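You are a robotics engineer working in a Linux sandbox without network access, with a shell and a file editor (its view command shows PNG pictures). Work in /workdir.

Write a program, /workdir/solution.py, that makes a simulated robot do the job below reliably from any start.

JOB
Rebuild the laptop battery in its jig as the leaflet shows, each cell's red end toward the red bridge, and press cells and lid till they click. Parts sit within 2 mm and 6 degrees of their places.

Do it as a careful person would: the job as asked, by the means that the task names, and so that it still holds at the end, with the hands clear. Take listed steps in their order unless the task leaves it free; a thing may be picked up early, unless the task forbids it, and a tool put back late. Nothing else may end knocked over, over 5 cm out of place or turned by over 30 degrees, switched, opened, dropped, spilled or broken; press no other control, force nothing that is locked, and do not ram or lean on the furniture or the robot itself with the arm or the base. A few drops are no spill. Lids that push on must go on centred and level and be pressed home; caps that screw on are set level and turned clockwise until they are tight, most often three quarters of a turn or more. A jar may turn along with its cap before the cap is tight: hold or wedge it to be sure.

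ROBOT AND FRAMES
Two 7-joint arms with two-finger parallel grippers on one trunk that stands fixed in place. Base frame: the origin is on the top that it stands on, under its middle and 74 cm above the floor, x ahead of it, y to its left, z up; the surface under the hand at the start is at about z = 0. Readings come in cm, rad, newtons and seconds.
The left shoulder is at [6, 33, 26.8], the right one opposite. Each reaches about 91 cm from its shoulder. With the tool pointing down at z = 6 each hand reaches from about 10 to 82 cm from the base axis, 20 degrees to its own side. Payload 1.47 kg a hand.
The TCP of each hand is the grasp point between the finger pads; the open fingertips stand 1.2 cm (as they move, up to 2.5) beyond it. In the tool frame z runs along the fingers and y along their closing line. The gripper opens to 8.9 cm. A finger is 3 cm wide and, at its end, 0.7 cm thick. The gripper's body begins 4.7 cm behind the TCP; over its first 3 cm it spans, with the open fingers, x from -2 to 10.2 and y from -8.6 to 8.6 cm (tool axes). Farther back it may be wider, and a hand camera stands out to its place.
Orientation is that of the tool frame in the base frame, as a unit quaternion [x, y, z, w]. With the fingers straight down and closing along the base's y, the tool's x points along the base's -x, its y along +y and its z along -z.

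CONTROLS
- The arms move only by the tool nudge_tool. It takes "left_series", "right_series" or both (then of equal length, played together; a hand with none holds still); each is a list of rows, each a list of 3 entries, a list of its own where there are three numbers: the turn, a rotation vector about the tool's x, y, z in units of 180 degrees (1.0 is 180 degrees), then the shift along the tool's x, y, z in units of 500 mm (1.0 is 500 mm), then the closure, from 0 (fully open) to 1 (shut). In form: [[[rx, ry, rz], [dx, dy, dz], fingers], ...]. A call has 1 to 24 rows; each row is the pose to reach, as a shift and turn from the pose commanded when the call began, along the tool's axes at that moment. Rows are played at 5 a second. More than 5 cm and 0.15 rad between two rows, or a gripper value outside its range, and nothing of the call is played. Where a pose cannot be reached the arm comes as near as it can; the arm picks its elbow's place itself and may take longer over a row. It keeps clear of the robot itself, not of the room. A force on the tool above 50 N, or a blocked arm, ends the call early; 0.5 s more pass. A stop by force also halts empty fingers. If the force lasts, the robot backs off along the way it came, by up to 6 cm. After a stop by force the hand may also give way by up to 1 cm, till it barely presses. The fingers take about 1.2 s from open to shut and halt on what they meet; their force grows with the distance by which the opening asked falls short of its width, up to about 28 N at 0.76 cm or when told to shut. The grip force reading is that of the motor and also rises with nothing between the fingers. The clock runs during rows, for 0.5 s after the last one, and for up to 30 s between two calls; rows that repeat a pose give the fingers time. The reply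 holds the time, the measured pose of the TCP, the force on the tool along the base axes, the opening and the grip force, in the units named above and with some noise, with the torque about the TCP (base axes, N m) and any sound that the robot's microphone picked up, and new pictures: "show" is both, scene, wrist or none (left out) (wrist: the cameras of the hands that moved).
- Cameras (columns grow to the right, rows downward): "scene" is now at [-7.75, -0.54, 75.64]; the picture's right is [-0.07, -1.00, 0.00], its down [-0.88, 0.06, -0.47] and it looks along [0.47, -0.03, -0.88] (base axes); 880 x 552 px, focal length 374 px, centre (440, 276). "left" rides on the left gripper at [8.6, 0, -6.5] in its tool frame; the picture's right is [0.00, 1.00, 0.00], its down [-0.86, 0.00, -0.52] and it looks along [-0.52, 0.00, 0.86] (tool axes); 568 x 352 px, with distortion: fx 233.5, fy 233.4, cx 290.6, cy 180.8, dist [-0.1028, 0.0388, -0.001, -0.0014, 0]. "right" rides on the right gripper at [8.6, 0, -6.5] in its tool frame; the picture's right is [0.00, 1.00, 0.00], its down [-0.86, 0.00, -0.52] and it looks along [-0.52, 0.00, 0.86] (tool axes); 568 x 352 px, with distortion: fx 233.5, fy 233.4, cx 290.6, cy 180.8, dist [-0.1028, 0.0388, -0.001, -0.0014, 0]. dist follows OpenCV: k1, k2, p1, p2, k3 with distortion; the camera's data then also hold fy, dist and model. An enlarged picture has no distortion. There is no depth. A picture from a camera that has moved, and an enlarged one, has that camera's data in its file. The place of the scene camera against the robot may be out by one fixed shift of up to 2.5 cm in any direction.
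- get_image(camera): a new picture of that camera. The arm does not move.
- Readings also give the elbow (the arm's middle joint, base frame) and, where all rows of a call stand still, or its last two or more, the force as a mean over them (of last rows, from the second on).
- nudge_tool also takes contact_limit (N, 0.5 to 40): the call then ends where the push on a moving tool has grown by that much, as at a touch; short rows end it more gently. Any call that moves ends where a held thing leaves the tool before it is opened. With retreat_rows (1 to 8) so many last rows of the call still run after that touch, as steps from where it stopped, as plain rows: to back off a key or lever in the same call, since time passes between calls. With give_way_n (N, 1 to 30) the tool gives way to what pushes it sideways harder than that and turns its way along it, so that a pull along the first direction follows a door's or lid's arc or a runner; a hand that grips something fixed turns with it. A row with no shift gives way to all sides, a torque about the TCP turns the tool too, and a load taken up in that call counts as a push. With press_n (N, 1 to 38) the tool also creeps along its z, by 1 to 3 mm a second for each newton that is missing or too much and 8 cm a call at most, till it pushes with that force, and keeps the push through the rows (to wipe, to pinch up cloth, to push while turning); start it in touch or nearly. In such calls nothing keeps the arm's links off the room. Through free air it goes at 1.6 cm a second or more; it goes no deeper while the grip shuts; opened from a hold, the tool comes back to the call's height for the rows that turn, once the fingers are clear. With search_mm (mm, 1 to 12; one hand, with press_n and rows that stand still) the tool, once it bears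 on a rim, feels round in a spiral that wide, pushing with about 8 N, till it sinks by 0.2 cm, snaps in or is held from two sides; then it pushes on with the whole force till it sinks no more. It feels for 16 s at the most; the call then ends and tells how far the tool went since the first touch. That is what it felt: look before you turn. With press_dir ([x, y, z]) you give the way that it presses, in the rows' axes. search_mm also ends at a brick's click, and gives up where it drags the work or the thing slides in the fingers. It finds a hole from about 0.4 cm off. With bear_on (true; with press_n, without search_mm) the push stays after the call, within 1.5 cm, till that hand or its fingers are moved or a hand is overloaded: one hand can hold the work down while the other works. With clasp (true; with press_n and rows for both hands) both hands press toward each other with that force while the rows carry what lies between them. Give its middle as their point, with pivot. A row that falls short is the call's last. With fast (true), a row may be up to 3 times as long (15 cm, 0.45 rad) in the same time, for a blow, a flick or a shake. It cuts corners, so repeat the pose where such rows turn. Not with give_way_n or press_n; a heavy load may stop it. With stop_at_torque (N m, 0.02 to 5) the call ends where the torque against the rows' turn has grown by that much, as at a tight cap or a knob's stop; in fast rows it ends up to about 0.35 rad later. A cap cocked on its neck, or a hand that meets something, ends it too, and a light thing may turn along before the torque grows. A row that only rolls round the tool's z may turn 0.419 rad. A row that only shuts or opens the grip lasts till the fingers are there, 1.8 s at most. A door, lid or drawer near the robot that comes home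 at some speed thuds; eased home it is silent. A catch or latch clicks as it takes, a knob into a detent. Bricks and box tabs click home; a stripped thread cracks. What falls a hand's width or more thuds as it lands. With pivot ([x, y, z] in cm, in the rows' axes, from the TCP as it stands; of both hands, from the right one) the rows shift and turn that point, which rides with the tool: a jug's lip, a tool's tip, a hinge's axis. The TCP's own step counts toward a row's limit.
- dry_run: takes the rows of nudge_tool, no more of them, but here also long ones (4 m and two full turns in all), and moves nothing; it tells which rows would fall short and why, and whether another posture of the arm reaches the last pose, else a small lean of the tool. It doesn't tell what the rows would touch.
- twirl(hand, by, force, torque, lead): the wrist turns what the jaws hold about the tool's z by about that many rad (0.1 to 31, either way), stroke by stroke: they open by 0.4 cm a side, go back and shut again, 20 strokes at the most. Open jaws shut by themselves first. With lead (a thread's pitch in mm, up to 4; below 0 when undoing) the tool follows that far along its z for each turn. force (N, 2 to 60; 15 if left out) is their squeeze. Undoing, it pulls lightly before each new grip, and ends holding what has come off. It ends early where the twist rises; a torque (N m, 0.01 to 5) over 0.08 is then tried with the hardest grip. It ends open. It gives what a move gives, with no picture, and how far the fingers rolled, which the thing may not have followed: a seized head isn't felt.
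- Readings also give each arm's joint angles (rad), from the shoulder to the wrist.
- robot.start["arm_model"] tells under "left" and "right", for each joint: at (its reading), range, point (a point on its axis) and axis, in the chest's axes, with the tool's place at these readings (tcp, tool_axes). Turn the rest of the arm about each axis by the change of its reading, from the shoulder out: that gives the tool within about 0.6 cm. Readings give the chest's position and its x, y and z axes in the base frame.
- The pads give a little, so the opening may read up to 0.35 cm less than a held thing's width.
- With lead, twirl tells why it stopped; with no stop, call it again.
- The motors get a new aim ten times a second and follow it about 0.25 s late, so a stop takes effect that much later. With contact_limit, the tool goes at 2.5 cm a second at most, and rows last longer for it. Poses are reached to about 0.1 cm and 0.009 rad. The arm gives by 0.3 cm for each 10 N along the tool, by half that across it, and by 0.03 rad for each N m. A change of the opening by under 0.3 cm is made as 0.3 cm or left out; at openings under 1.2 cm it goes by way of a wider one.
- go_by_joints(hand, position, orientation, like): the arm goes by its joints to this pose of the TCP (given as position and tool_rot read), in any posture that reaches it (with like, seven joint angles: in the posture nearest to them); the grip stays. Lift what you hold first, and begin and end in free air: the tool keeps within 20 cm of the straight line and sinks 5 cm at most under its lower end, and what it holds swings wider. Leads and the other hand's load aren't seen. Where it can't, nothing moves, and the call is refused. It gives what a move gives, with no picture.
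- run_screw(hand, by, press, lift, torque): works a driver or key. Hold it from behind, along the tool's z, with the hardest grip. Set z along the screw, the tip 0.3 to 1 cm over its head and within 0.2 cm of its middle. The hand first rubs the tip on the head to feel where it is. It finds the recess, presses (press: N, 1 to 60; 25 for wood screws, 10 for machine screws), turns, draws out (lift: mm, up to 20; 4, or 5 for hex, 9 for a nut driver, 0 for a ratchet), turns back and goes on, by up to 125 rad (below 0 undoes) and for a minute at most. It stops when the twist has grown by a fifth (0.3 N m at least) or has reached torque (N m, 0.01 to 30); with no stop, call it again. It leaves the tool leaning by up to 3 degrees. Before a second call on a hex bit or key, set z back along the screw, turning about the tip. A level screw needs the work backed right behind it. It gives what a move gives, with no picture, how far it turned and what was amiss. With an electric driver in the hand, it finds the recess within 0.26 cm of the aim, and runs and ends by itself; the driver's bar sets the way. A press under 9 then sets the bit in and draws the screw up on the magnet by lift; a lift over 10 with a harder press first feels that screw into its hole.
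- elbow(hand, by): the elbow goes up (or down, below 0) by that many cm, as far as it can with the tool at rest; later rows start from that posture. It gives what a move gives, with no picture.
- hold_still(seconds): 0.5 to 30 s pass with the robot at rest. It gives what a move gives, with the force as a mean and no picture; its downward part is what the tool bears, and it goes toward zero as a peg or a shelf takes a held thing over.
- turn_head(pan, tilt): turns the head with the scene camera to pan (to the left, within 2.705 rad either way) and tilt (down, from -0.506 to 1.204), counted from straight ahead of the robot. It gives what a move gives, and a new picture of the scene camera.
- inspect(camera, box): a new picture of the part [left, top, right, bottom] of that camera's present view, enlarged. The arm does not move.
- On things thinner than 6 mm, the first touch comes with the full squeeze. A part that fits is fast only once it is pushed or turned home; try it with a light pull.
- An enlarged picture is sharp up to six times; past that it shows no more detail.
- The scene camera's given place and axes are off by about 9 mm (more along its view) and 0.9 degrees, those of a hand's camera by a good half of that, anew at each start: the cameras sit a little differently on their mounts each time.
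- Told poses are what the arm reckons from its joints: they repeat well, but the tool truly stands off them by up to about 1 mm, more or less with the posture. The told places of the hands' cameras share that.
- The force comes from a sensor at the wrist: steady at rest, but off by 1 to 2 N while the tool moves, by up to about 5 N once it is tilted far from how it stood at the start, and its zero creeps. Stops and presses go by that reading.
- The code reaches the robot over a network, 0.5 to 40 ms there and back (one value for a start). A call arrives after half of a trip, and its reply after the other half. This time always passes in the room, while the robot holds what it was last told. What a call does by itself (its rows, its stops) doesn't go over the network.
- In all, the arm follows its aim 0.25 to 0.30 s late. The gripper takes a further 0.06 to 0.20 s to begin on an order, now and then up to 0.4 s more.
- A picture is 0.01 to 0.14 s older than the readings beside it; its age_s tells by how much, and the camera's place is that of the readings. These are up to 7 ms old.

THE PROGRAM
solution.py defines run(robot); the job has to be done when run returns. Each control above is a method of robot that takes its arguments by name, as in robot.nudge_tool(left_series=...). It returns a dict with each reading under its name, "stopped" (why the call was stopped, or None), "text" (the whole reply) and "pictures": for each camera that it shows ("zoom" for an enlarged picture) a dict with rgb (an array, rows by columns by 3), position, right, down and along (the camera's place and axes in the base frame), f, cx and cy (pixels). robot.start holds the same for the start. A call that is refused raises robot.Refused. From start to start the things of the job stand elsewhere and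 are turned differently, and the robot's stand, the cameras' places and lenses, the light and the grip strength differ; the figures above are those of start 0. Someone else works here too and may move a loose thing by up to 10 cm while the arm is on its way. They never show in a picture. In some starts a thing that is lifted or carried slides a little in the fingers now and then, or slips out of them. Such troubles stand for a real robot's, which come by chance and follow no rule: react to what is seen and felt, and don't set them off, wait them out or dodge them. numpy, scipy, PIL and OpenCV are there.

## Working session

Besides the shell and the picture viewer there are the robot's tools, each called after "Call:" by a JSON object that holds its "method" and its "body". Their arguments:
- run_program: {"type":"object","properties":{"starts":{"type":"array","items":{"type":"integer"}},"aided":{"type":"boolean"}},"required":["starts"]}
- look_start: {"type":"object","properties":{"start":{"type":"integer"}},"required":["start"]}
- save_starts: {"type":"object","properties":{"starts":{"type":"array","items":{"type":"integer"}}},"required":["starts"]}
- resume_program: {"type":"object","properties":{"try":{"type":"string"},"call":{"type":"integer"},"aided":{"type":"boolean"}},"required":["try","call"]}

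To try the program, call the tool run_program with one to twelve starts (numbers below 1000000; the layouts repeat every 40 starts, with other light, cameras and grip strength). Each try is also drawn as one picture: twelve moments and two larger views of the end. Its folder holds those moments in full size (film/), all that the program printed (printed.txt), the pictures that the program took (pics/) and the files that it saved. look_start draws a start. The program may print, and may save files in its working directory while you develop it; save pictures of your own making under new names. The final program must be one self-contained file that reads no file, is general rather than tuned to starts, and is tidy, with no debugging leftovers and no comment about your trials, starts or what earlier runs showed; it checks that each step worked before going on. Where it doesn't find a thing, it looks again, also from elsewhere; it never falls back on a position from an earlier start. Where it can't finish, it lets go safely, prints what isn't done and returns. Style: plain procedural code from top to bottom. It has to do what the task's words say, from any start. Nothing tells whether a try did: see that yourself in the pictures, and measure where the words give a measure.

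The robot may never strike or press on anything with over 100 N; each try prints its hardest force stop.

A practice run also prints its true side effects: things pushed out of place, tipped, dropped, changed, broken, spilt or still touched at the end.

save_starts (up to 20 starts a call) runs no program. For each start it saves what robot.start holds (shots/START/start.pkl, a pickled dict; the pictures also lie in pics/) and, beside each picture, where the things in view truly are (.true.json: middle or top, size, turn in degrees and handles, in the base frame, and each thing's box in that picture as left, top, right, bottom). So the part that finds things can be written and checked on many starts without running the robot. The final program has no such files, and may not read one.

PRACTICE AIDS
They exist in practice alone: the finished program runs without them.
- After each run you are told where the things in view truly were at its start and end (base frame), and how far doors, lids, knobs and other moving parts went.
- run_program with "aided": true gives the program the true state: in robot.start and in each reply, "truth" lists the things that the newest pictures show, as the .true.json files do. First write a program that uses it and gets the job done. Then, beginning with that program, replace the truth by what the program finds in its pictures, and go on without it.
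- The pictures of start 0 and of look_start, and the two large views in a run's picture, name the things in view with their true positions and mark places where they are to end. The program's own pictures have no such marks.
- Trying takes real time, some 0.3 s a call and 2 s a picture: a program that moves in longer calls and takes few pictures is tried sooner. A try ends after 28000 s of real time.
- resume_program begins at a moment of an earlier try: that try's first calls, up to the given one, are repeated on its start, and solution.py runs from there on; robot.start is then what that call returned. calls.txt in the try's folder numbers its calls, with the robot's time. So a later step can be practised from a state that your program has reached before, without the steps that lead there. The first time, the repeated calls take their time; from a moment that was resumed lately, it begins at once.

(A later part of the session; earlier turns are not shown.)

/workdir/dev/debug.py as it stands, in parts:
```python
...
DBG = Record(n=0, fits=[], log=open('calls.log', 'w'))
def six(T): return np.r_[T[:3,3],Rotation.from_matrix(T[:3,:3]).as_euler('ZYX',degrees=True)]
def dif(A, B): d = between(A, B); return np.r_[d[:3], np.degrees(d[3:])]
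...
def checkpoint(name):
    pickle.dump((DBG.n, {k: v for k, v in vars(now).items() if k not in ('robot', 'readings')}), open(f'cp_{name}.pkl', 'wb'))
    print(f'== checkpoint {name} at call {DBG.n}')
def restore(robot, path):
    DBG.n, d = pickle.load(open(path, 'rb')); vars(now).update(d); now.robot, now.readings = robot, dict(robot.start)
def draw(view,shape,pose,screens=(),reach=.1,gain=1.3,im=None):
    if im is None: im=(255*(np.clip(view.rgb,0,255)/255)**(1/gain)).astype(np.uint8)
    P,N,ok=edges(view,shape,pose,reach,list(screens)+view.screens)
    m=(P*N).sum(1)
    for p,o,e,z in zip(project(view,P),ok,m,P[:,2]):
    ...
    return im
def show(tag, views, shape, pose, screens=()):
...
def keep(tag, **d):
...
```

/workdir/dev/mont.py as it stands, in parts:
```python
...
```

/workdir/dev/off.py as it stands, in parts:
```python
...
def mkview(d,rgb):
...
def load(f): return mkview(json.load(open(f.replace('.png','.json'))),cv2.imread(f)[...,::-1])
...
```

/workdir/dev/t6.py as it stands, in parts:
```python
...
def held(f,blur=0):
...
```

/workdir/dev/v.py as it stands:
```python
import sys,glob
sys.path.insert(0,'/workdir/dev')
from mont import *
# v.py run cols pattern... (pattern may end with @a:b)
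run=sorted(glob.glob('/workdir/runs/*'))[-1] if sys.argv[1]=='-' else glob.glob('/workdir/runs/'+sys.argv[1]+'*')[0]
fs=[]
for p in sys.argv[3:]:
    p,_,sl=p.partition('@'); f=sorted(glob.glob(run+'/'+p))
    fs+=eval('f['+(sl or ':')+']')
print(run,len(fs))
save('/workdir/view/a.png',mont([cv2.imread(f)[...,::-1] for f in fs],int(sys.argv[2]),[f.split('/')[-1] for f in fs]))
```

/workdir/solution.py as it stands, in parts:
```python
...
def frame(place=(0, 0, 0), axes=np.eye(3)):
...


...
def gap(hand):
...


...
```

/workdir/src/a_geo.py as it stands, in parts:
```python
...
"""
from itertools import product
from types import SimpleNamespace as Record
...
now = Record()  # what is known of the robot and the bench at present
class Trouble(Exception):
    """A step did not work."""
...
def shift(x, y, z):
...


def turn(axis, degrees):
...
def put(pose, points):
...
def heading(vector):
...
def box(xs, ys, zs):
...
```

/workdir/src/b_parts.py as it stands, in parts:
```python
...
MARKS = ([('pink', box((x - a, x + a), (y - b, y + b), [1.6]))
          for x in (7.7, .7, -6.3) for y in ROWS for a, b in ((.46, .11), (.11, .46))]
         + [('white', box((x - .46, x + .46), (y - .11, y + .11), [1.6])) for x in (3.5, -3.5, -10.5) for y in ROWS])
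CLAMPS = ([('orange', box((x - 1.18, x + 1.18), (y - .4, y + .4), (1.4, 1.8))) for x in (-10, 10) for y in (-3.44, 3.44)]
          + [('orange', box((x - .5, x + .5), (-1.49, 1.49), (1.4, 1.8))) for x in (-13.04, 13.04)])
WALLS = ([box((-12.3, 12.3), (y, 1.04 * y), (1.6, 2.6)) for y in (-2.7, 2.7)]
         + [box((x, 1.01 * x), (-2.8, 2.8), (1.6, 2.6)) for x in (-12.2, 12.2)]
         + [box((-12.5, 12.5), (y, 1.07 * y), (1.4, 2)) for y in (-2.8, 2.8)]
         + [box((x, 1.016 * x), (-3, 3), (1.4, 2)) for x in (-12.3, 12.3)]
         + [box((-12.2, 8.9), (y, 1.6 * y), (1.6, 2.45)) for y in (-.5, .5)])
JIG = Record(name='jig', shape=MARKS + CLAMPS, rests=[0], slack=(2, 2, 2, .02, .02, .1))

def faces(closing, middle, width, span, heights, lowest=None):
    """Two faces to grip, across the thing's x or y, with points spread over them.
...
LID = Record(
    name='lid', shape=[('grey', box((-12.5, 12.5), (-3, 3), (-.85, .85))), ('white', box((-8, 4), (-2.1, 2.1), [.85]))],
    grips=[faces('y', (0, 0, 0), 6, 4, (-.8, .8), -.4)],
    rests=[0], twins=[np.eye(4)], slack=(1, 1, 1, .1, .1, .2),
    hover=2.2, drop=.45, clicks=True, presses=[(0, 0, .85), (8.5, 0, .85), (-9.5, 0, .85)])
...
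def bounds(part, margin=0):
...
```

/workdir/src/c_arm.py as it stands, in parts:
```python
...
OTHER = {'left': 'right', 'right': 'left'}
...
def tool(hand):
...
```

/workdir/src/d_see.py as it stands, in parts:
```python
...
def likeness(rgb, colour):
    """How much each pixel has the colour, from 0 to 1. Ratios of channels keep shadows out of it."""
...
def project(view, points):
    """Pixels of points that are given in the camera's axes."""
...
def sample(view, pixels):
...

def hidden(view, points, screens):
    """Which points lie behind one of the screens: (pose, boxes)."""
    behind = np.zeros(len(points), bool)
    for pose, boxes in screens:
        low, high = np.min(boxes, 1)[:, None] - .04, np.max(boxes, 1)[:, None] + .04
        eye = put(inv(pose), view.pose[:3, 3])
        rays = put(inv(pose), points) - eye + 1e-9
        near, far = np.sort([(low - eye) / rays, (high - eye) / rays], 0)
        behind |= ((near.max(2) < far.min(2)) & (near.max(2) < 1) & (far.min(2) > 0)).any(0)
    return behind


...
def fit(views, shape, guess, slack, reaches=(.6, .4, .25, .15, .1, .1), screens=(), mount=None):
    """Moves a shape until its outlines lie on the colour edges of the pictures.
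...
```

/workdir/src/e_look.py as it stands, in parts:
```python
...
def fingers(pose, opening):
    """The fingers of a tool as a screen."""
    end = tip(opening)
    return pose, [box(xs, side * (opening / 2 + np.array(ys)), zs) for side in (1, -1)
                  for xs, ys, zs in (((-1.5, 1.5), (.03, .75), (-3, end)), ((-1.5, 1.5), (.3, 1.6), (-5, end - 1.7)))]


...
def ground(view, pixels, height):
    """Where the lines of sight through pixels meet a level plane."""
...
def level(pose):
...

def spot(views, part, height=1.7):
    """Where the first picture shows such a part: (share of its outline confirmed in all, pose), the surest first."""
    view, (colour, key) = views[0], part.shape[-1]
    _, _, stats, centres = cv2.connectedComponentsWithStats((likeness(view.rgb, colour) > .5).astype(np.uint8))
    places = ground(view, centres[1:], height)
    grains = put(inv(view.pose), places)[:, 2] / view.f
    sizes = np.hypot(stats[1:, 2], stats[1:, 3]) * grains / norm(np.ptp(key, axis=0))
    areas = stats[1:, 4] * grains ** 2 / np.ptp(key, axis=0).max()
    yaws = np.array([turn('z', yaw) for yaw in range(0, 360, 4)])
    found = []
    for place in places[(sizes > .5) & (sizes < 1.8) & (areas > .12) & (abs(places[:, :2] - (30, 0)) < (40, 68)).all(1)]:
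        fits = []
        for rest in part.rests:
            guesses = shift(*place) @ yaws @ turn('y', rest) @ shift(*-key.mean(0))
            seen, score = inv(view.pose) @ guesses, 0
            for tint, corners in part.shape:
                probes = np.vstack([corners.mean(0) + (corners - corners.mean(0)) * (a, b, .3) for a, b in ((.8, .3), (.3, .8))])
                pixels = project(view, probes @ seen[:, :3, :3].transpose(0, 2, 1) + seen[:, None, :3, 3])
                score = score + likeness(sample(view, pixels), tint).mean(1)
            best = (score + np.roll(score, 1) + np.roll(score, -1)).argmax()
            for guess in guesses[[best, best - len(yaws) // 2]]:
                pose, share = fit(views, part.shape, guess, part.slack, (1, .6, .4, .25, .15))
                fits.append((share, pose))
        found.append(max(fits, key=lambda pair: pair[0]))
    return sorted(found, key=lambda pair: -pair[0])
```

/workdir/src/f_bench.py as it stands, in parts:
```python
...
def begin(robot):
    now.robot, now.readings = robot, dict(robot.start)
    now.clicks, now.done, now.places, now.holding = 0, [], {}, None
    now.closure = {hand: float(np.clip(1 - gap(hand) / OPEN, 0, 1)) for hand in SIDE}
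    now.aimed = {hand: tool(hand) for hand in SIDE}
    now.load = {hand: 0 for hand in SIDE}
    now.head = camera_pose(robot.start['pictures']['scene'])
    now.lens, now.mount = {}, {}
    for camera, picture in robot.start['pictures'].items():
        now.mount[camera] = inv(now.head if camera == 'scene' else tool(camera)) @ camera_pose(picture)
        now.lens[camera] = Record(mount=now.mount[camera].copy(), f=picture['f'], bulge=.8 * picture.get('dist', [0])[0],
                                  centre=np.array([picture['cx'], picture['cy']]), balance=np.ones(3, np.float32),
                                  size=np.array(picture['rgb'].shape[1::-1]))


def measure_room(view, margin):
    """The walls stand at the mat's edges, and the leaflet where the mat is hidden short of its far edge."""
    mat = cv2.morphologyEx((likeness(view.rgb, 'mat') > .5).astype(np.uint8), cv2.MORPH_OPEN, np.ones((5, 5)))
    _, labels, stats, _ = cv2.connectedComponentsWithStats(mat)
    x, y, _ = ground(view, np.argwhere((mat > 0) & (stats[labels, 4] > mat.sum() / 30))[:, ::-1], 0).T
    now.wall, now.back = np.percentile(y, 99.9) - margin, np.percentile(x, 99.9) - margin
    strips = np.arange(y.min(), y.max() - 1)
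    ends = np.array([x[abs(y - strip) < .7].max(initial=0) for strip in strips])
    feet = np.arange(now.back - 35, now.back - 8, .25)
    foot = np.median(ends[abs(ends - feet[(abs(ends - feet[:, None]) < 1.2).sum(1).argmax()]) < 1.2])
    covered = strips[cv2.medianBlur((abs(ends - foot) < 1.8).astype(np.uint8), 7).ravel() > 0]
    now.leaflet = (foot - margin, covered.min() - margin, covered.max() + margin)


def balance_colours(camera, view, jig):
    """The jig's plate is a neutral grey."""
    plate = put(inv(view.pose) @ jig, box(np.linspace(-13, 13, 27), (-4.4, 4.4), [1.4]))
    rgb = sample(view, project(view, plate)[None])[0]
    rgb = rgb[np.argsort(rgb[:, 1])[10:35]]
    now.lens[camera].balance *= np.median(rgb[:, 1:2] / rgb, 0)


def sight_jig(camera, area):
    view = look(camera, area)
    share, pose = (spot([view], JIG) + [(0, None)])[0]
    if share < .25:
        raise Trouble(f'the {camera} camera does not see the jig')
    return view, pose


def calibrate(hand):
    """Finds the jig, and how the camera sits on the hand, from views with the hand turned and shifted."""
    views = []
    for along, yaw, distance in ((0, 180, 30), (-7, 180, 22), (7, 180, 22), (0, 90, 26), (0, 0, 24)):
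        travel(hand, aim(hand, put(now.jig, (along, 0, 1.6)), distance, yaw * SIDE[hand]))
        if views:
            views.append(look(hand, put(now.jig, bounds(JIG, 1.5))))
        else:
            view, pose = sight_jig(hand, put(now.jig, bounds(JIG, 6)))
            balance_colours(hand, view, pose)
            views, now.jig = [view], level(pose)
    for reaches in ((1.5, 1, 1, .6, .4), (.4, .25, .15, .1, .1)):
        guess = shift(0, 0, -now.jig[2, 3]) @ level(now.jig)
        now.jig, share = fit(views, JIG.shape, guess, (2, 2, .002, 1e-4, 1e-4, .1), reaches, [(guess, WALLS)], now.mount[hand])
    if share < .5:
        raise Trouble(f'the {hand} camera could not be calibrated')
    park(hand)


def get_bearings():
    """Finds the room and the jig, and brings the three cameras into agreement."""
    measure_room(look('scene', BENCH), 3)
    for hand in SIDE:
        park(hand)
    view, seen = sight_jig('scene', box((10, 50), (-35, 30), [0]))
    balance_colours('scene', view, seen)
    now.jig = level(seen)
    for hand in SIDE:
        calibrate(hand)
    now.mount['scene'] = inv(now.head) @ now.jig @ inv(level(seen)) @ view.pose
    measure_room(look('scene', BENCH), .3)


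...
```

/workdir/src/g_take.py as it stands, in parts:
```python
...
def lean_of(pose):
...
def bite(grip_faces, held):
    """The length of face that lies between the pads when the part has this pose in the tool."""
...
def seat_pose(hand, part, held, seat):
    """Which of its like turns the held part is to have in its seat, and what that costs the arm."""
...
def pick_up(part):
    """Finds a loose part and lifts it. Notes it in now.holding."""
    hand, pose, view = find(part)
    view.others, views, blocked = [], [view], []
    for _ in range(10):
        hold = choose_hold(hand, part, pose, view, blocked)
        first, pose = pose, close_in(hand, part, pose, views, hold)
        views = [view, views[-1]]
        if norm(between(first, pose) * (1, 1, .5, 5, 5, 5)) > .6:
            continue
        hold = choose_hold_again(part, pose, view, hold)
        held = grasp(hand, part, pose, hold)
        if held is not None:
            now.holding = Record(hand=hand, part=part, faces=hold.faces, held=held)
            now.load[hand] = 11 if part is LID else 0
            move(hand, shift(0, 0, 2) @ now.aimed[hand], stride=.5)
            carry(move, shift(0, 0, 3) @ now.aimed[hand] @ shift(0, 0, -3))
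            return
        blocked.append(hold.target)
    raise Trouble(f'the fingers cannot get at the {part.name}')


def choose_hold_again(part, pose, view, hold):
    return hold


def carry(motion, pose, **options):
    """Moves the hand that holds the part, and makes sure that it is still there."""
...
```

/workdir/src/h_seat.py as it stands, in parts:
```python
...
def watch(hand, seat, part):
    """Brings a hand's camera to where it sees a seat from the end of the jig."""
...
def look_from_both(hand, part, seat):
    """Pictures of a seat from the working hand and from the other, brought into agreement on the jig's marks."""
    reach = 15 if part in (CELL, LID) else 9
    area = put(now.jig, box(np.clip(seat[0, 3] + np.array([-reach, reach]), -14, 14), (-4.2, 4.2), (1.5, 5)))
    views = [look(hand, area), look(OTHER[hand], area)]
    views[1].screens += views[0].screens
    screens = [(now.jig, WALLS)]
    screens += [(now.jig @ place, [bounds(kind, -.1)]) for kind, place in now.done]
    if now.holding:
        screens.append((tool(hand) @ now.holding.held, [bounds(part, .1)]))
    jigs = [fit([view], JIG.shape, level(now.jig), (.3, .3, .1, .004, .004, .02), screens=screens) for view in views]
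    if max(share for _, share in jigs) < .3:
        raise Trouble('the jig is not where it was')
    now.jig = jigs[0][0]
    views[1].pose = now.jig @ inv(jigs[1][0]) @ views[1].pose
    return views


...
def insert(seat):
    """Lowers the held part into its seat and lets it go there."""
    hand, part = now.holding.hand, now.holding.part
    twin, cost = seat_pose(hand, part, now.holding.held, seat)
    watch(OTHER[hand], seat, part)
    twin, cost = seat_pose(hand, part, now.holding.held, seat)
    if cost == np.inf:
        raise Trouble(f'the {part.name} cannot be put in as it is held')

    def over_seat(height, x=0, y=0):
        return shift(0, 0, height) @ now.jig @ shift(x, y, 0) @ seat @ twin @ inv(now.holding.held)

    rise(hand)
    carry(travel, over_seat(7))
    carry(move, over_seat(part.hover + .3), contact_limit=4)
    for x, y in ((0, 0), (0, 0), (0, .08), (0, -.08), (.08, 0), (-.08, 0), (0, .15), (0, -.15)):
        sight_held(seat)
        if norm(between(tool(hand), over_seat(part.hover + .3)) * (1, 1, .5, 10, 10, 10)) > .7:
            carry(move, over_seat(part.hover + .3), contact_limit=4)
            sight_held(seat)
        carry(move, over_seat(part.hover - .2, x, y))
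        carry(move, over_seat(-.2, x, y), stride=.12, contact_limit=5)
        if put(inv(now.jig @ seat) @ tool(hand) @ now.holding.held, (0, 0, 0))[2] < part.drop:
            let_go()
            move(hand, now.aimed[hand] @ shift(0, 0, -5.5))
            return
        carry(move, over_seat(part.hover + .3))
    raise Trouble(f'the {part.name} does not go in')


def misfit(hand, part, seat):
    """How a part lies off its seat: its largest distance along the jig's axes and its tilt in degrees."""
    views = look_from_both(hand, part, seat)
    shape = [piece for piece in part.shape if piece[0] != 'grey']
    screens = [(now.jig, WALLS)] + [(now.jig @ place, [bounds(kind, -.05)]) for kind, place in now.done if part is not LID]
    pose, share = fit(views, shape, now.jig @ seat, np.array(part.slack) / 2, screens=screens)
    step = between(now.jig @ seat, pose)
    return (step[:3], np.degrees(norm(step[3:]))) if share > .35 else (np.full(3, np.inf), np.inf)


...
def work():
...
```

```bash
cd /workdir && python3 - <<'EOF'
p='src/a_geo.py'; s=open(p).read()
s=s.replace("from itertools import product","from itertools import permutations, product")
open(p,'w').write(s)

p='src/b_parts.py'; s=open(p).read()
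s=s.replace("JIG = Record(name='jig', shape=MARKS + CLAMPS, rests=[0], slack=(2, 2, 2, .02, .02, .1))","JIG = Record(shape=MARKS + CLAMPS)")
open(p,'w').write(s)

p='src/e_look.py'; s=open(p).read()
old=s[s.index("def spot(views"):s.index("        fits = []")]
new='''def patches(view, colour, corners):
    """Where on the bench a picture shows patches of about the colour and size of a piece."""
    _, _, stats, centres = cv2.connectedComponentsWithStats((likeness(view.rgb, colour) > .5).astype(np.uint8))
    places = ground(view, centres[1:], 1.7)
    grains = put(inv(view.pose), places)[:, 2] / view.f
    sizes = np.hypot(stats[1:, 2], stats[1:, 3]) * grains / norm(np.ptp(corners, axis=0))
    areas = stats[1:, 4] * grains ** 2 / np.ptp(corners, axis=0).max()
    return places[(sizes > .5) & (sizes < 1.8) & (areas > .12) & (abs(places[:, :2] - (30, 0)) < (40, 68)).all(1)]


def spot(views, part):
    """Where the first picture shows such a part: (share of its outline confirmed in all, pose), the surest first."""
    view, (colour, key) = views[0], part.shape[-1]
    yaws = np.array([turn('z', yaw) for yaw in range(0, 360, 4)])
    found = []
    for place in patches(view, colour, key):
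'''
s=s.replace(old,new)
open(p,'w').write(s)

p='src/f_bench.py'; s=open(p).read()
old=s[s.index("def sight_jig"):s.index("def calibrate")]
new='''def sight_jig(camera, area):
    """Finds the jig by the clamps at its ends; the marks in the shell tell which way round it is."""
    view = look(camera, area)
    guesses = [shift(*(a + b)[:2] / 2, 0) @ turn('z', heading(a - b))
               for a, b in permutations(patches(view, *CLAMPS[-1]), 2) if abs(norm(a - b) - 26.1) < 1.8]
    fits = [fit([view], JIG.shape, guess, (2, 2, 2, .02, .02, .1), (1, .6, .4, .25, .15, .1), screens(guess))
            for guess in guesses if not now.done or guess[:3, 0] @ now.jig[:3, 0] > 0]
    pose, share = max(fits, key=lambda pair: pair[1], default=(None, 0))
    if share < .3:
        raise Trouble(f'the {camera} camera does not see the jig')
    return view, pose


'''
s=s.replace(old,new)
s=s.replace('''def sight_jig(''','''def screens(jig):
    """The shell's walls and the parts in it, which hide some of what lies behind them."""
    return [(jig, WALLS)] + [(jig @ seat, [bounds(part, -.08)]) for part, seat in now.done]


def sight_jig(''')
s=s.replace("astype(np.uint8), 7).ravel()","astype(np.uint8), 13).ravel()")
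s=s.replace('''                                  size=np.array(picture['rgb'].shape[1::-1]))
''','''                                  size=np.array(picture['rgb'].shape[1::-1]))
    rgb = robot.start['pictures']['scene']['rgb']
    balance_colours('scene', rgb[(rgb[..., 1] > 150) & (rgb.max(2) < 245)])
''')
old=s[s.index("def balance_colours"):s.index("def screens")]
new='''def balance_colours(camera, greys):
    """Takes the colour cast out of a camera's pictures, given pixels that are truly grey or white."""
    now.lens[camera].balance *= np.median((greys[:, 1:2] + 1.) / (greys + 1.), 0)


def plate_pixels(view, jig):
    plate = put(inv(view.pose) @ jig, box(np.linspace(-13, 13, 27), (-4.4, 4.4), [1.4]))
    rgb = sample(view, project(view, plate)[None])[0]
    return rgb[np.argsort(rgb[:, 1])[10:35]]


'''
s=s.replace(old,new)
s=s.replace("balance_colours(hand, view, pose)","balance_colours(hand, plate_pixels(view, pose))").replace("balance_colours('scene', view, seen)","balance_colours('scene', plate_pixels(view, seen))")
s=s.replace("reaches, [(guess, WALLS)], now.mount[hand])","reaches, screens(guess), now.mount[hand])")
open(p,'w').write(s)

p='src/g_take.py'; s=open(p).read()
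s=s.replace("        hold = choose_hold_again(part, pose, view, hold)\n","").replace('''def choose_hold_again(part, pose, view, hold):
    return hold


''','')
open(p,'w').write(s)

p='src/h_seat.py'; s=open(p).read()
s=s.replace('''    screens = [(now.jig, WALLS)]
    screens += [(now.jig @ place, [bounds(kind, -.1)]) for kind, place in now.done]
    if now.holding:
        screens.append((tool(hand) @ now.holding.held, [bounds(part, .1)]))
    jigs = [fit([view], JIG.shape, level(now.jig), (.3, .3, .1, .004, .004, .02), screens=screens) for view in views]
''','''    in_the_way = screens(now.jig) + [(tool(hand) @ now.holding.held if now.holding else now.jig @ seat, [bounds(part, .1)])]
    jigs = [fit([view], JIG.shape, level(now.jig), (.3, .3, .1, .004, .004, .02), screens=in_the_way) for view in views]
''')
s=s.replace('''    twin, cost = seat_pose(hand, part, now.holding.held, seat)
    watch(OTHER[hand], seat, part)
''','''    watch(OTHER[hand], seat, part)
''')
s=s.replace('''    screens = [(now.jig, WALLS)] + [(now.jig @ place, [bounds(kind, -.05)]) for kind, place in now.done if part is not LID]
    pose, share = fit(views, shape, now.jig @ seat, np.array(part.slack) / 2, screens=screens)
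''','''    pose, share = fit(views, shape, now.jig @ seat, np.array(part.slack) / 2, screens=screens(now.jig))
''')
open(p,'w').write(s)
EOF
sed -i 's/def hidden(view, points, screens):/def hidden(view, points, covers):/; s/for pose, boxes in screens:/for pose, boxes in covers:/; s/Which points lie behind one of the screens/Which points lie behind one of the covers/' src/d_see.py
sed -i 's/screens/covers/g; s/as a screen/as a cover/' src/*.py dev/debug.py dev/off.py
cat > dev/t9.py <<'EOF'
exec(open('/workdir/dev/off.py').read())
now.done=[]
for s in range(40):
    st=pickle.load(open(f'shots/{s}/start.pkl','rb')); p=st['pictures']['scene']; v=mkview(p,cv2.GaussianBlur(p['rgb'].astype(np.float32),(0,0),.7))
    w=v.rgb[(v.rgb[...,1]>150)&(v.rgb.max(2)<245)]; v.rgb*=np.median(w[:,1:2]/w,0)
    T={t['name']:t for t in json.load(open(f'shots/{s}/pics/000_scene.true.json'))['things']}
    c=T['battery shell']['centre']; t=time.time()
    look=lambda *a:v
    measure_room(v,0)
    try: J=sight_jig('scene',0)[1]
    except Trouble as e: print(e); J=np.eye(4)
    print(s,np.array([now.wall-c[1],now.back-c[0],now.leaflet[0]-c[0],now.leaflet[1]-c[1],now.leaflet[2]-c[1]]).round(1),(six(J)-[c[0],c[1],0,-90,0,0]).round(1),round(time.time()-t,1))
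EOF
python3 dev/t9.py
```

```text
0 [ 58.8  43.4  22.2 -18.   22. ] [-0.6 -0.4  0.3 -0.3  0.1 -2.3] 0.2
1 [ 61.9  45.5  23.9 -21.7  21.3] [-0.1 -0.3  2.3  1.1  1.   2.5] 0.3
2 [ 62.6  46.5  23.9 -20.9  17.1] [-0.4  0.3  2.9  0.1  1.1  3.5] 0.2
3 [ 56.3  42.   19.6 -21.4  17.6] [-1.5 -2.2 -0.2 -2.3 -1.8 -0.1] 0.2
4 [ 59.1  43.5  22.  -21.6  20.4] [-0.6 -0.5  0.2 -0.1  0.2 -2.9] 0.2
5 [ 61.4  44.4  22.8 -17.9  17.1] [-1.1  0.6  1.5 -0.4 -0.1 -3.4] 0.2
6 [ 60.2  42.9  21.2 -19.3  19.7] [-0.3  0.9 -1.  -0.3  0.8 -3.7] 0.2
7 [ 60.4  47.   24.3 -23.5  17.5] [-0.8 -1.2  3.3 -0.8 -0.  -2.7] 0.2
8 [ 58.5  42.4  21.3 -20.2  21.8] [-0.8 -0.5  0.2 -1.  -1.  -4.3] 0.2
9 [ 59.1  42.9  21.7 -20.9  20.1] [-1.5 -0.4  0.8  0.7 -0.4  0.7] 0.2
10 [ 58.5  42.7  21.1 -21.1  19.9] [-1.4 -1.3  0.8 -0.4 -0.8  2.1] 0.3
11 [ 62.2  46.   24.2 -19.   23. ] [0.5 1.  1.8 0.4 0.3 3.4] 0.2
12 [ 57.3  46.3  24.2 -20.4  20.6] [ 1.6 -2.3  1.  -1.2 -0.4  3.3] 0.2
13 [ 59.7  44.9  24.1 -22.2  18.8] [ 1.1 -0.1  0.2  0.8  1.7  2.5] 0.2
14 [ 63.4  41.9  21.  -16.4  24.6] [-2.6  2.5  1.6  0.3 -0.4 -1. ] 0.2
15 [ 59.2  41.   20.  -21.9  19.1] [-1.9  0.1  0.7  0.1  0.1 -0.2] 0.2
16 [ 61.1  40.8  20.4 -59.3  21.7] [-1.7  1.3  0.4 -0.1 -0.2  0.4] 0.2
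17 [ 62.1  45.8  23.5 -15.8  25.2] [1.  1.5 1.  0.  0.4 3.3] 0.2
18 [ 61.4  41.8  20.2 -15.9  21.1] [-2.5  1.1  1.3  1.1  0.5  3.1] 0.2
19 [ 62.4  45.   23.4 -19.4  22.6] [-0.2  1.3  1.4 -0.8  0.8  2.5] 0.3
20 [ 60.2  42.   20.7 -20.6  19.4] [-2.   0.3  0.6 -0.2 -0.1 -0.9] 0.2
21 [ 58.4  42.3  21.1 -27.6  13.4] [-0.8 -0.9 -0.   0.5  0.6  2.3] 0.2
22 [ 61.6  43.6  21.5 -18.2  21.8] [-1.8  0.9  1.7  0.7 -0.4  2.7] 0.2
23 [ 59.1  44.4  22.3 -23.7  19.3] [-1.9 -1.9  2.5 -0.1 -0.3  3.6] 0.3
24 [ 62.1  43.6  22.7 -19.3  22.7] [-0.8  1.5  1.1  0.4  0.2  2.7] 0.2
25 [ 59.2  42.1  20.6 -18.2  23.8] [-2.9 -1.6  2.1 -0.  -0.4  4. ] 0.2
26 [ 58.7  44.7  21.1 -22.5  19.5] [-0.6 -1.4  0.8  0.7 -1.   3.4] 0.3
27 [ 60.4  44.3  23.2 -20.4  21.6] [ 0.3  0.5  1.  -0.2 -0.3  3.6] 0.3
28 [ 61.5  45.9  23.9 -16.8  20.2] [ 2.3  1.7 -0.2  0.2  0.3  1.6] 0.3
29 [ 63.   49.   25.9 -19.1  12.9] [ 0.8  0.5  3.7  0.2  0.4 -1.3] 0.2
30 [ 61.9  46.7  24.1 -10.7  23.3] [-0.1  0.4  2.7  0.3  0.4  3.4] 0.2
31 [ 59.8  43.   20.7 -10.6  31.4] [-0.1  0.3 -0.3  1.   1.3 -3.8] 0.2
32 [ 55.4  43.   21.1 -24.5  16.5] [-1.2 -2.9  0.6 -0.1 -1.8  1.8] 0.3
33 [ 60.4  44.5  22.7 -18.7  22.3] [ 0.8  1.3 -0.   0.2 -0.1 -1.1] 0.3
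34 [ 59.   43.1  21.2 -21.6  19.4] [-0.7 -0.7 -0.3 -1.  -0.3 -1.7] 0.2
35 [ 64.1  44.2  22.9 -11.5  30.5] [-1.2  2.4  1.9  0.8  0.7  3.1] 0.2
36 [ 61.4  43.1  22.1 -19.2  21.8] [-0.3  1.8  0.3 -0.2  0.2 -1.7] 0.2
37 [ 60.8  45.5  22.1 -11.9  31.1] [-0.4 -0.1  2.5 -0.5 -0.8  3.8] 0.2
38 [ 63.4  45.6  24.9 -16.4  24.6] [ 0.7  2.   1.5  0.6  0.3 -4.8] 0.2
39 [ 58.3  44.1  21.8 -19.3  19.7] [ 0.7 -1.   0.1  0.3  0.8 -1.1] 0.2
```

```bash
cd /workdir && python3 - <<'EOF'
p='src/f_bench.py'; s=open(p).read()
s=s.replace("(2, 2, 2, .02, .02, .1), (1, .6","(2, 2, 2, 1e-4, 1e-4, .1), (1, .6")
s=s.replace("    now.leaflet = (foot","    covered = covered[abs(covered - np.median(covered)) < 26]\n    now.leaflet = (foot")
open(p,'w').write(s)
EOF
cat > dev/trace.py <<'EOF'

def wrap(name, after=None, before=None):
    f = globals()[name]
    def g(*a, **k):
        if before: before(*a, **k)
        t = time.process_time()
        r = f(*a, **k)
        if after: after(r, *a, **k)
        if time.process_time() - t > 8 and name not in ('fit_part', 'get_bearings', 'pick_up', 'insert'): say(name, 'cpu', round(time.process_time() - t, 1))
        return r
    globals()[name] = g
def say(*a): print(f'#{DBG.n} t={now.readings.get("clock", 0):.0f}', *a)
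def r2(x): return np.round(x, 2)
_fit = fit
def fit(views, shape, guess, slack, *a, **k):
    r = _fit(views, shape, guess, slack, *a, **k)
    DBG.fits.append((views, shape, r[0], r[1], k.get('covers', a[1] if len(a) > 1 else ()))); del DBG.fits[:-40]
    return r
def showlast(tag, i=-1):
    v, sh, p, s, c = DBG.fits[i]; show(tag, v, sh, p, c); return round(float(s), 2)
_call2 = call
def call(control, **a):
    r = _call2(control, **a)
    for line in r['text'].splitlines():
        if line.startswith('heard'): say(line)
    if r.get('stopped') and not (a.get('contact_limit') and 'left the tool' not in r['stopped']): say('STOP', control, r['stopped'][:150])
    return r
_Trouble = Trouble
class Trouble(_Trouble):
    def __init__(self, m): super().__init__(m); say('TROUBLE', m)
wrap('measure_room', lambda r, *a: say('room', r2([now.wall, now.back, *now.leaflet])))
wrap('calibrate', lambda r, hand: say('cal', hand, r2(six(now.jig)), r2(dif(now.lens[hand].mount, now.mount[hand])), showlast('cal'), r2(now.lens[hand].balance)))
wrap('get_bearings', lambda r: checkpoint('0'))
wrap('survey', lambda r, parts: say('survey', {k: [tuple(np.round(p[:2]).astype(int).tolist()) for p in v] for k, v in now.places.items()}))
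def _spot(r, views, part):
    if views[0].covers:
        im = None
        for s, p in r: im = draw(views[0], part.shape, p, im=im)
        if im is None: im = np.clip(views[0].rgb, 0, 255).astype(np.uint8)
        cv2.imwrite(f'fit_{DBG.n:04d}_spot.jpg', im[..., ::-1]); say('spot', part.name, [round(float(s), 2) for s, p in r])
        keep('spot', views=views, part=part.name, r=r)
wrap('spot', _spot)
wrap('find', lambda r, part: say('found', part.name, r[0], r2(six(r[1]))))
wrap('choose_hold', lambda h, hand, part, pose, *a: say('hold', f'cost {h.cost:.1f} width {h.faces.width} lean {lean_of(h.target):.0f} bite {bite(h.faces, h.held):.1f} held', r2(six(h.held))))
def _close(r, hand, part, pose, views, hold):
    show('close', views, part.shape, r); say('close', r2(dif(pose, r)), [round(float(f[3]), 2) for f in DBG.fits[-len(views):]])
    keep('close', views=views, part=part.name, pose=r)
wrap('close_in', _close)
wrap('grasp', lambda r, hand, part, pose, hold: say('grasp', None if r is None else r2(dif(hold.held, r)), 'gap', gap(hand)))
def _both(views, hand, part, seat):
    DBG.views = views
    say('  jig', r2(six(now.jig)), [round(float(f[3]), 2) for f in DBG.fits[-2:]], r2(dif(now.jig, DBG.fits[-1][2])))
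    for i in (-2, -1): showlast(f'jig{i + 2}', i)
wrap('look_from_both', _both)
def _sight0(seat): DBG.held = now.holding.held.copy(); DBG.fits.append(None)
def _sight(r, seat):
    h = now.holding; pose = DBG.views[0].tool @ h.held
    show('held', DBG.views, [p for p in h.part.shape if p[0] != 'grey'], pose)
    fs = DBG.fits[max(i for i, f in enumerate(DBG.fits) if f is None) + 3:]
    say('  held moved', r2(dif(frame(DBG.held[:3, 3]), frame(h.held[:3, 3]) @ frame(axes=h.held[:3, :3] @ DBG.held[:3, :3].T))), [round(float(f[3]), 2) for f in fs])
    keep('held', views=DBG.views, part=h.part.name, held0=DBG.held, held=h.held, jig=now.jig, seat=seat)
wrap('sight_held', _sight, _sight0)
def _mis(r, hand, part, seat):
    say('  misfit', r2(r[0]), r2(r[1]), showlast('mis')); keep('mis', views=DBG.views, part=part.name, jig=now.jig, seat=seat)
wrap('misfit', _mis)
wrap('let_go', None, lambda: say('  let go at', r2(six(inv(now.jig) @ tool(now.holding.hand) @ now.holding.held)), now.readings[now.holding.hand + '_contact_force']))
wrap('press', None, lambda *a: say('  press'))
wrap('hand_over', None, lambda *a: say('hand over'))
wrap('put_down', None, lambda *a: say('put down'))
wrap('fit_part', None, lambda part, seat: (checkpoint(f'{len(now.done)}_{DBG.n}'), say('STEP', len(now.done), part.name)))
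_run = run
def run(robot):
    try:
        if RESUME:
            restore(robot, RESUME); work()
        else: _run(robot)
    except BaseException: traceback.print_exc(file=__import__('sys').stdout)
    say('END')
EOF
cat > dev/b.sh <<'EOF'
#!/bin/bash
# b.sh [checkpoint]: traced build
cd /workdir; cat src/*.py dev/debug.py dev/trace.py > solution.py; echo "RESUME='$1'" >> solution.py; python3 -m py_compile solution.py && python3 -m pyflakes solution.py 2>/dev/null | grep -v redefinition | head
EOF
chmod +x dev/b.sh; dev/b.sh; tail -30 runs/012_start4/calls.log | cut -c1-200
```

```text
left joints allow a turn about the tool's z of: [6.283, -0.524]
chest position: [-0.0, -0.0, 26.79]
chest axes: [[1.0, 0.0, 0.0003], [0.0, 1.0, 0.0], [-0.0003, 0.0, 1.0]]
head pan, tilt: [0.014, 1.098]
#244 nudge_tool {'left_series': array([ 0.   ,  0.   ,  0.   , -0.   ,  0.   , -4.816,  0.989])}
clock: 271.1
left_position: [32.7, 3.28, 9.32]
left_tool_rot: [0.708, 0.706, 0.001, 0.0]
left_contact_force: [0.3, -0.1, 0.2]
left_moment: [0.0, 0.05, -0.01]
left_finger_gap: 0.0
left_grip_force: 23.1
left_joint angles: [0.651, -0.005, 0.188, 2.482, -0.002, 0.667, 2.409]
left_elbow: [9.4, 29.2, 56.09]
right_position: [43.87, -27.55, 25.03]
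right_tool_rot: [0.846, -0.487, -0.187, -0.107]
right_contact_force: [-0.9, 0.9, 0.1]
right_moment: [-0.13, -0.13, -0.02]
right_finger_gap: 1.27
right_grip_force: 0.0
right_joint angles: [-0.161, -0.126, 0.084, 2.121, 0.368, 1.417, 0.86]
right_elbow: [7.6, -32.81, 56.49]
left joints allow a turn about the tool's z of: [5.411, -0.524]
chest position: [0.01, -0.0, 26.79]
chest axes: [[1.0, 0.0, 0.0], [0.0, 1.0, 0.0], [0.0, 0.0, 1.0]]
head pan, tilt: [0.014, 1.098]
#245 inspect {'camera': 'left', 'box': [151, 94, 431, 268]}
1.92 times; it has an f, cx and cy of its own
#246 inspect {'camera': 'right', 'box': [216, 164, 311, 223]}
5.88 times; it has an f, cx and cy of its own
```

Call:
{"method": "run_program", "body": {"starts": [4]}}

```text
start 4: the program ran to its end; ended at 579 s after 617 calls; force stops 0; side effects: none; picture: runs/013_start4/film.png
truly, at the start (base frame, cm): protection board middle [46.9, -26.0, 2.6], turned 0.0 degrees; blue contact bridge middle [25.6, -26.7, 1.6], turned 0.0 degrees; white contact bridge middle [30.4, -26.7, 1.6], turned 0.0 degrees; white contact bridge middle [35.2, -26.7, 1.6], turned 0.0 degrees; red contact bridge middle [40.0, -26.7, 1.6], turned 0.0 degrees; round cell middle [29.7, 21.6, 1.5], turned 87.0 degrees; round cell middle [22.4, 14.8, 1.9], turned -80.0 degrees; round cell middle [13.6, 24.3, 0.9], turned -57.0 degrees; round cell middle [47.7, 39.7, 0.9], turned -21.0 degrees; round cell middle [47.9, 18.9, 0.9], turned 95.0 degrees; round cell middle [39.0, 15.3, 1.7], turned -107.0 degrees; battery lid middle [36.4, -36.4, 1.5], turned 0.0 degrees; pack parts tray middle [36.4, -31.9, 0.8], turned -90.0 degrees; battery shell middle [30.8, -5.2, 2.0], turned -90.0 degrees; cell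 tray middle [33.8, 21.8, 1.0], turned -90.0 degrees; pack jig middle [30.8, -5.2, 1.0], turned -90.0 degrees
truly, at the end (base frame, cm): protection board middle [30.8, -16.2, 2.6], turned -90.0 degrees; blue contact bridge middle [25.6, -26.7, 1.6], turned 0.0 degrees; white contact bridge middle [30.4, -26.7, 1.6], turned 0.0 degrees; white contact bridge middle [35.2, -26.7, 1.6], turned 0.0 degrees; red contact bridge middle [30.8, -14.3, 2.6], turned 90.0 degrees; round cell middle [29.7, 21.6, 1.5], turned 87.0 degrees; round cell middle [22.4, 14.8, 1.9], turned -80.0 degrees; round cell middle [13.6, 24.3, 0.9], turned -57.0 degrees; round cell middle [47.7, 39.7, 0.9], turned -21.0 degrees; round cell middle [47.9, 18.9, 0.9], turned 95.0 degrees; round cell middle [39.0, 15.3, 1.7], turned -107.0 degrees; battery lid middle [36.4, -36.4, 1.5], turned 0.0 degrees; cell tray middle [33.8, 21.8, 1.0], turned -90.0 degrees; pack parts tray middle [36.4, -31.9, 0.8], turned -90.0 degrees; battery shell middle [30.8, -5.3, 2.0], turned -90.0 degrees; pack jig middle [30.8, -5.2, 1.0], turned -90.0 degrees
 spot blue bridge []
#516 t=493 spot blue bridge []
#519 t=497 spot blue bridge []
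#520 t=497 spot blue bridge []
#524 t=505 spot blue bridge []
#525 t=505 spot blue bridge []
#527 t=506 spot blue bridge []
#528 t=506 spot blue bridge []
#530 t=508 spot blue bridge []
#531 t=508 spot blue bridge []
#531 t=508 TROUBLE no blue bridge is to be seen
no blue bridge is to be seen; trying again
== checkpoint 2_531 at call 531
#531 t=508 STEP 2 blue bridge
#537 t=514 survey {'board': [], 'red bridge': [], 'blue bridge': [(26, -27), (29, -29)], 'white bridge': [(20, 52), (32, -28), (35, -27), (59, -4), (61, 10), (55, -17), (31, 20), (22, 15), (32, -17), (29, 21), (23, 16), (56, 8)], 'cell': [(23, 15), (14, 24), (31, 22), (41, 16), (48, 19), (48, 40)], 'lid': [(37, -37), (39, -66)]}
#539 t=517 spot blue bridge []
#540 t=517 spot blue bridge []
#542 t=518 spot blue bridge []
#543 t=518 spot blue bridge []
#545 t=520 spot blue bridge [0.57]
#547 t=521 spot blue bridge []
#548 t=521 spot blue bridge []
#550 t=522 spot blue bridge []
#551 t=522 spot blue bridge [0.78]
#553 t=524 spot blue bridge []
#554 t=524 spot blue bridge []
#556 t=526 spot blue bridge []
#557 t=526 spot blue bridge [0.83]
#559 t=528 spot blue bridge []
#560 t=528 spot blue bridge []
#562 t=530 spot blue bridge []
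#563 t=530 spot blue bridge [0.85]
#565 t=533 spot blue bridge []
#566 t=533 spot blue bridge []
#569 t=538 spot blue bridge [0.86]
#572 t=541 spot blue bridge []
#573 t=541 spot blue bridge []
#575 t=543 spot blue bridge []
#576 t=543 spot blue bridge []
#578 t=545 spot blue bridge []
#579 t=545 spot blue bridge []
#581 t=547 spot blue bridge []
#582 t=547 spot blue bridge []
#584 t=549 spot blue bridge []
#585 t=549 spot blue bridge []
#587 t=552 spot blue bridge []
#588 t=552 spot blue bridge []
#591 t=556 spot blue bridge []
#592 t=556 spot blue bridge []
#595 t=560 spot blue bridge []
#596 t=560 spot blue bridge []
#598 t=561 spot blue bridge []
#599 t=561 spot blue bridge []
#601 t=563 spot blue bridge []
#602 t=563 spot blue bridge []
#605 t=567 spot blue bridge []
#606 t=567 spot blue bridge []
#610 t=575 spot blue bridge []
#611 t=575 spot blue bridge []
#613 t=577 spot blue bridge []
#614 t=577 spot blue bridge []
#616 t=579 spot blue bridge []
#617 t=579 spot blue bridge []
#617 t=579 TROUBLE no blue bridge is to be seen
no blue bridge is to be seen; trying again
#617 t=579 TROUBLE the blue bridge could not be fitted
Giving up: the blue bridge could not be fitted
#617 t=579 END
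```

```bash
cd /workdir; head -70 runs/013_start4/printed.txt | cut -c1-260
```

```text
#1 t=0 room [ 50.95  71.2   49.79 -29.79  17.21]
#19 t=22 cal left [ 30.8   -5.24  -0.   -90.01  -0.    -0.  ] [-0.31  0.44 -0.1  -0.16  0.4  -0.27] 0.85 [0.95 1.   1.02]
#32 t=38 cal right [ 30.89  -5.11  -0.   -89.87   0.     0.  ] [-0.05  0.17 -1.14 -0.17  0.09 -0.03] 0.82 [1.02 1.   1.  ]
#33 t=38 room [ 54.21  74.33  52.91 -26.26  15.34]
== checkpoint 0 at call 33
== checkpoint 0_33 at call 33
#33 t=38 STEP 0 board
#37 t=38 survey {'board': [(48, -26)], 'red bridge': [(40, -27)], 'blue bridge': [(26, -27)], 'white bridge': [(33, -28), (35, -27), (59, -4), (61, 10), (52, -16), (57, 9), (21, 15), (-1, 35), (30, 21), (23, 16), (67, 51), (49, -28)], 'cell': [(23, 15), (14, 2
#39 t=43 spot board [0.93]
#39 t=43 found board right [ 46.97 -26.02   2.33   0.25  -0.43  -0.37]
#39 t=43 hold cost 4.1 width 0.9 lean 15 bite 2.4 held [ -0.    -0.3    2.99  90.    -0.   165.  ]
#42 t=48 close [ 0.01 -0.    0.08  0.01  0.27 -0.02] [0.95, 1.0]
#45 t=55 grasp [ 0.01  0.01  0.07 -0.07 -0.2  -0.1 ] gap 0.92
#55 t=71   jig [ 30.93  -5.08   0.02 -89.79  -0.02  -0.02] [0.88, 0.83] [ 0.14 -0.16  0.01  0.02 -0.02 -0.21]
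#55 t=71   held moved [ 0.05 -0.07  0.02 -0.75  0.33 -0.06] [0.9]
#57 t=75   let go at [10.86  0.04  2.55 -0.08  0.07  0.1 ] [0.7, -0.6, 1.3]
#61 t=77   jig [ 30.91  -5.14   0.01 -89.79  -0.    -0.01] [0.87, 0.81] [ 0.12 -0.12  0.04  0.01  0.03 -0.23]
#61 t=77   misfit [-0.04  0.03  0.  ] 0.42 0.76
== checkpoint 1_61 at call 61
#61 t=77 STEP 1 red bridge
#63 t=80 spot red bridge [1.0]
#63 t=80 found red bridge right [ 40.21 -26.59   1.64   0.34   0.02   1.23]
#63 t=80 hold cost 2.0 width 0.4 lean 1 bite 2.7 held [  0.    -0.     2.31 -90.     0.   180.  ]
#66 t=82 close [-0.01  0.01 -0.1   0.48 -0.15 -0.15] [1.0, 0.97]
#69 t=90 grasp [-0.    0.03  0.   -0.23 -0.13 -0.29] gap 0.4
#70 t=91 STOP nudge_tool stopped in row 4 (right hand): the held thing left the tool; the commanded pose is now the measured one
#71 t=92 TROUBLE the red bridge slipped out
the red bridge slipped out; trying again
#71 t=92 put down
#71 t=92   let go at [21.54  9.24  9.59 89.99 -0.13  1.72] [0.2, -0.5, 0.2]
== checkpoint 1_72 at call 72
#72 t=94 STEP 1 red bridge
#80 t=103 survey {'board': [], 'red bridge': [(40, -27)], 'blue bridge': [(26, -27)], 'white bridge': [(20, 52), (32, -28), (36, -27), (59, -4), (61, 10), (55, -17), (29, 21), (32, -17), (23, 16), (31, 20), (65, 52), (56, 8)], 'cell': [(23, 15), (14, 24), (31,
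#82 t=107 spot red bridge [0.97]
#82 t=107 found red bridge right [  40.08  -26.65    1.89 -179.56    2.12   -2.21]
#82 t=107 hold cost 2.0 width 0.4 lean 3 bite 2.7 held [  0.    -0.     2.31 -90.     0.   180.  ]
#85 t=110 close [-0.03 -0.04  0.18 -2.92 -1.61 -0.26] [1.0, 0.91]
#88 t=117 grasp [ 0.06 -0.    0.03  0.05 -0.01  0.06] gap 0.4
#97 t=130   jig [ 30.86  -5.17  -0.03 -89.88   0.09   0.11] [0.87, 0.8] [ 0.14 -0.08  0.06 -0.12 -0.   -0.15]
#97 t=130   held moved [-0.08  0.    0.55 -0.06 -5.03  0.36] [0.81]
#100 t=131   jig [ 30.86  -5.21  -0.06 -89.94   0.08   0.11] [0.86, 0.8] [ 0.13 -0.07  0.06 -0.13 -0.03 -0.12]
#100 t=131   held moved [-0.01  0.01 -0.01 -0.22 -0.17 -0.26] [0.84]
#102 t=135   let go at [ 9.11 -0.    2.49  0.23  0.21 -0.03] [-0.7, -0.9, 2.3]
#106 t=137   jig [ 30.91  -5.2   -0.05 -89.92   0.07   0.09] [0.84, 0.8] [ 0.15 -0.12  0.04 -0.12 -0.01 -0.17]
#106 t=137   misfit [-0.01  0.   -0.01] 1.22 0.87
== checkpoint 2_106 at call 106
#106 t=137 STEP 2 blue bridge
#108 t=139 spot blue bridge []
#109 t=139 spot blue bridge []
#116 t=146 survey {'board': [], 'red bridge': [], 'blue bridge': [(26, -27)], 'white bridge': [(32, -28), (37, -28), (36, -27), (61, 10), (59, -4), (23, 16), (55, -17), (58, -4), (31, 20), (32, -17), (29, 21), (67, 51)], 'cell': [(23, 15), (14, 24), (31, 22), 
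#118 t=149 spot blue bridge []
#119 t=149 spot blue bridge []
#121 t=150 spot blue bridge [0.67]
#123 t=151 spot blue bridge []
#124 t=151 spot blue bridge []
#126 t=153 spot blue bridge []
#127 t=153 spot blue bridge [0.76]
#129 t=155 spot blue bridge []
#130 t=155 spot blue bridge []
#132 t=157 spot blue bridge []
#133 t=157 spot blue bridge [0.78]
#135 t=159 spot blue bridge []
#136 t=159 spot blue bridge []
#138 t=160 spot blue bridge []
#139 t=160 spot blue bridge [0.78]
#141 t=162 spot blue bridge []
#142 t=162 spot blue bridge []
#145 t=167 spot blue bridge [0.84]
#148 t=171 spot blue bridge []
#149 t=171 spot blue bridge []
```

```bash
cd /workdir && python3 dev/v.py - 4 'fit_00[3-9]*jpg' 'fit_010*jpg' 'fit_012[17]*.jpg' ; ls runs/013_start4 | head -80 | tr '\n' ' '
```

```text
/workdir/runs/013_start4 38
calls.log calls.txt cp_0.pkl cp_0_33.pkl cp_1_61.pkl cp_1_72.pkl cp_2_106.pkl cp_2_193.pkl cp_2_279.pkl cp_2_362.pkl cp_2_445.pkl cp_2_531.pkl film film.png fit_0019_cal_0.jpg fit_0019_cal_1.jpg fit_0019_cal_2.jpg fit_0019_cal_3.jpg fit_0019_cal_4.jpg fit_0032_cal_0.jpg fit_0032_cal_1.jpg fit_0032_cal_2.jpg fit_0032_cal_3.jpg fit_0032_cal_4.jpg fit_0039_spot.jpg fit_0042_close_0.jpg fit_0042_close_1.jpg fit_0055_held_0.jpg fit_0055_held_1.jpg fit_0055_jig0_0.jpg fit_0055_jig1_0.jpg fit_0061_jig0_0.jpg fit_0061_jig1_0.jpg fit_0061_mis_0.jpg fit_0061_mis_1.jpg fit_0063_spot.jpg fit_0066_close_0.jpg fit_0066_close_1.jpg fit_0082_spot.jpg fit_0085_close_0.jpg fit_0085_close_1.jpg fit_0097_held_0.jpg fit_0097_held_1.jpg fit_0097_jig0_0.jpg fit_0097_jig1_0.jpg fit_0100_held_0.jpg fit_0100_held_1.jpg fit_0100_jig0_0.jpg fit_0100_jig1_0.jpg fit_0106_jig0_0.jpg fit_0106_jig1_0.jpg fit_0106_mis_0.jpg fit_0106_mis_1.jpg fit_0108_spot.jpg fit_0109_spot.jpg fit_0118_spot.jpg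 fit_0119_spot.jpg fit_0121_spot.jpg fit_0123_spot.jpg fit_0124_spot.jpg fit_0126_spot.jpg fit_0127_spot.jpg fit_0129_spot.jpg fit_0130_spot.jpg fit_0132_spot.jpg fit_0133_spot.jpg fit_0135_spot.jpg fit_0136_spot.jpg fit_0138_spot.jpg fit_0139_spot.jpg fit_0141_spot.jpg fit_0142_spot.jpg fit_0145_spot.jpg fit_0148_spot.jpg fit_0149_spot.jpg fit_0151_spot.jpg fit_0152_spot.jpg fit_0154_spot.jpg fit_0155_spot.jpg fit_0157_spot.jpg 
```

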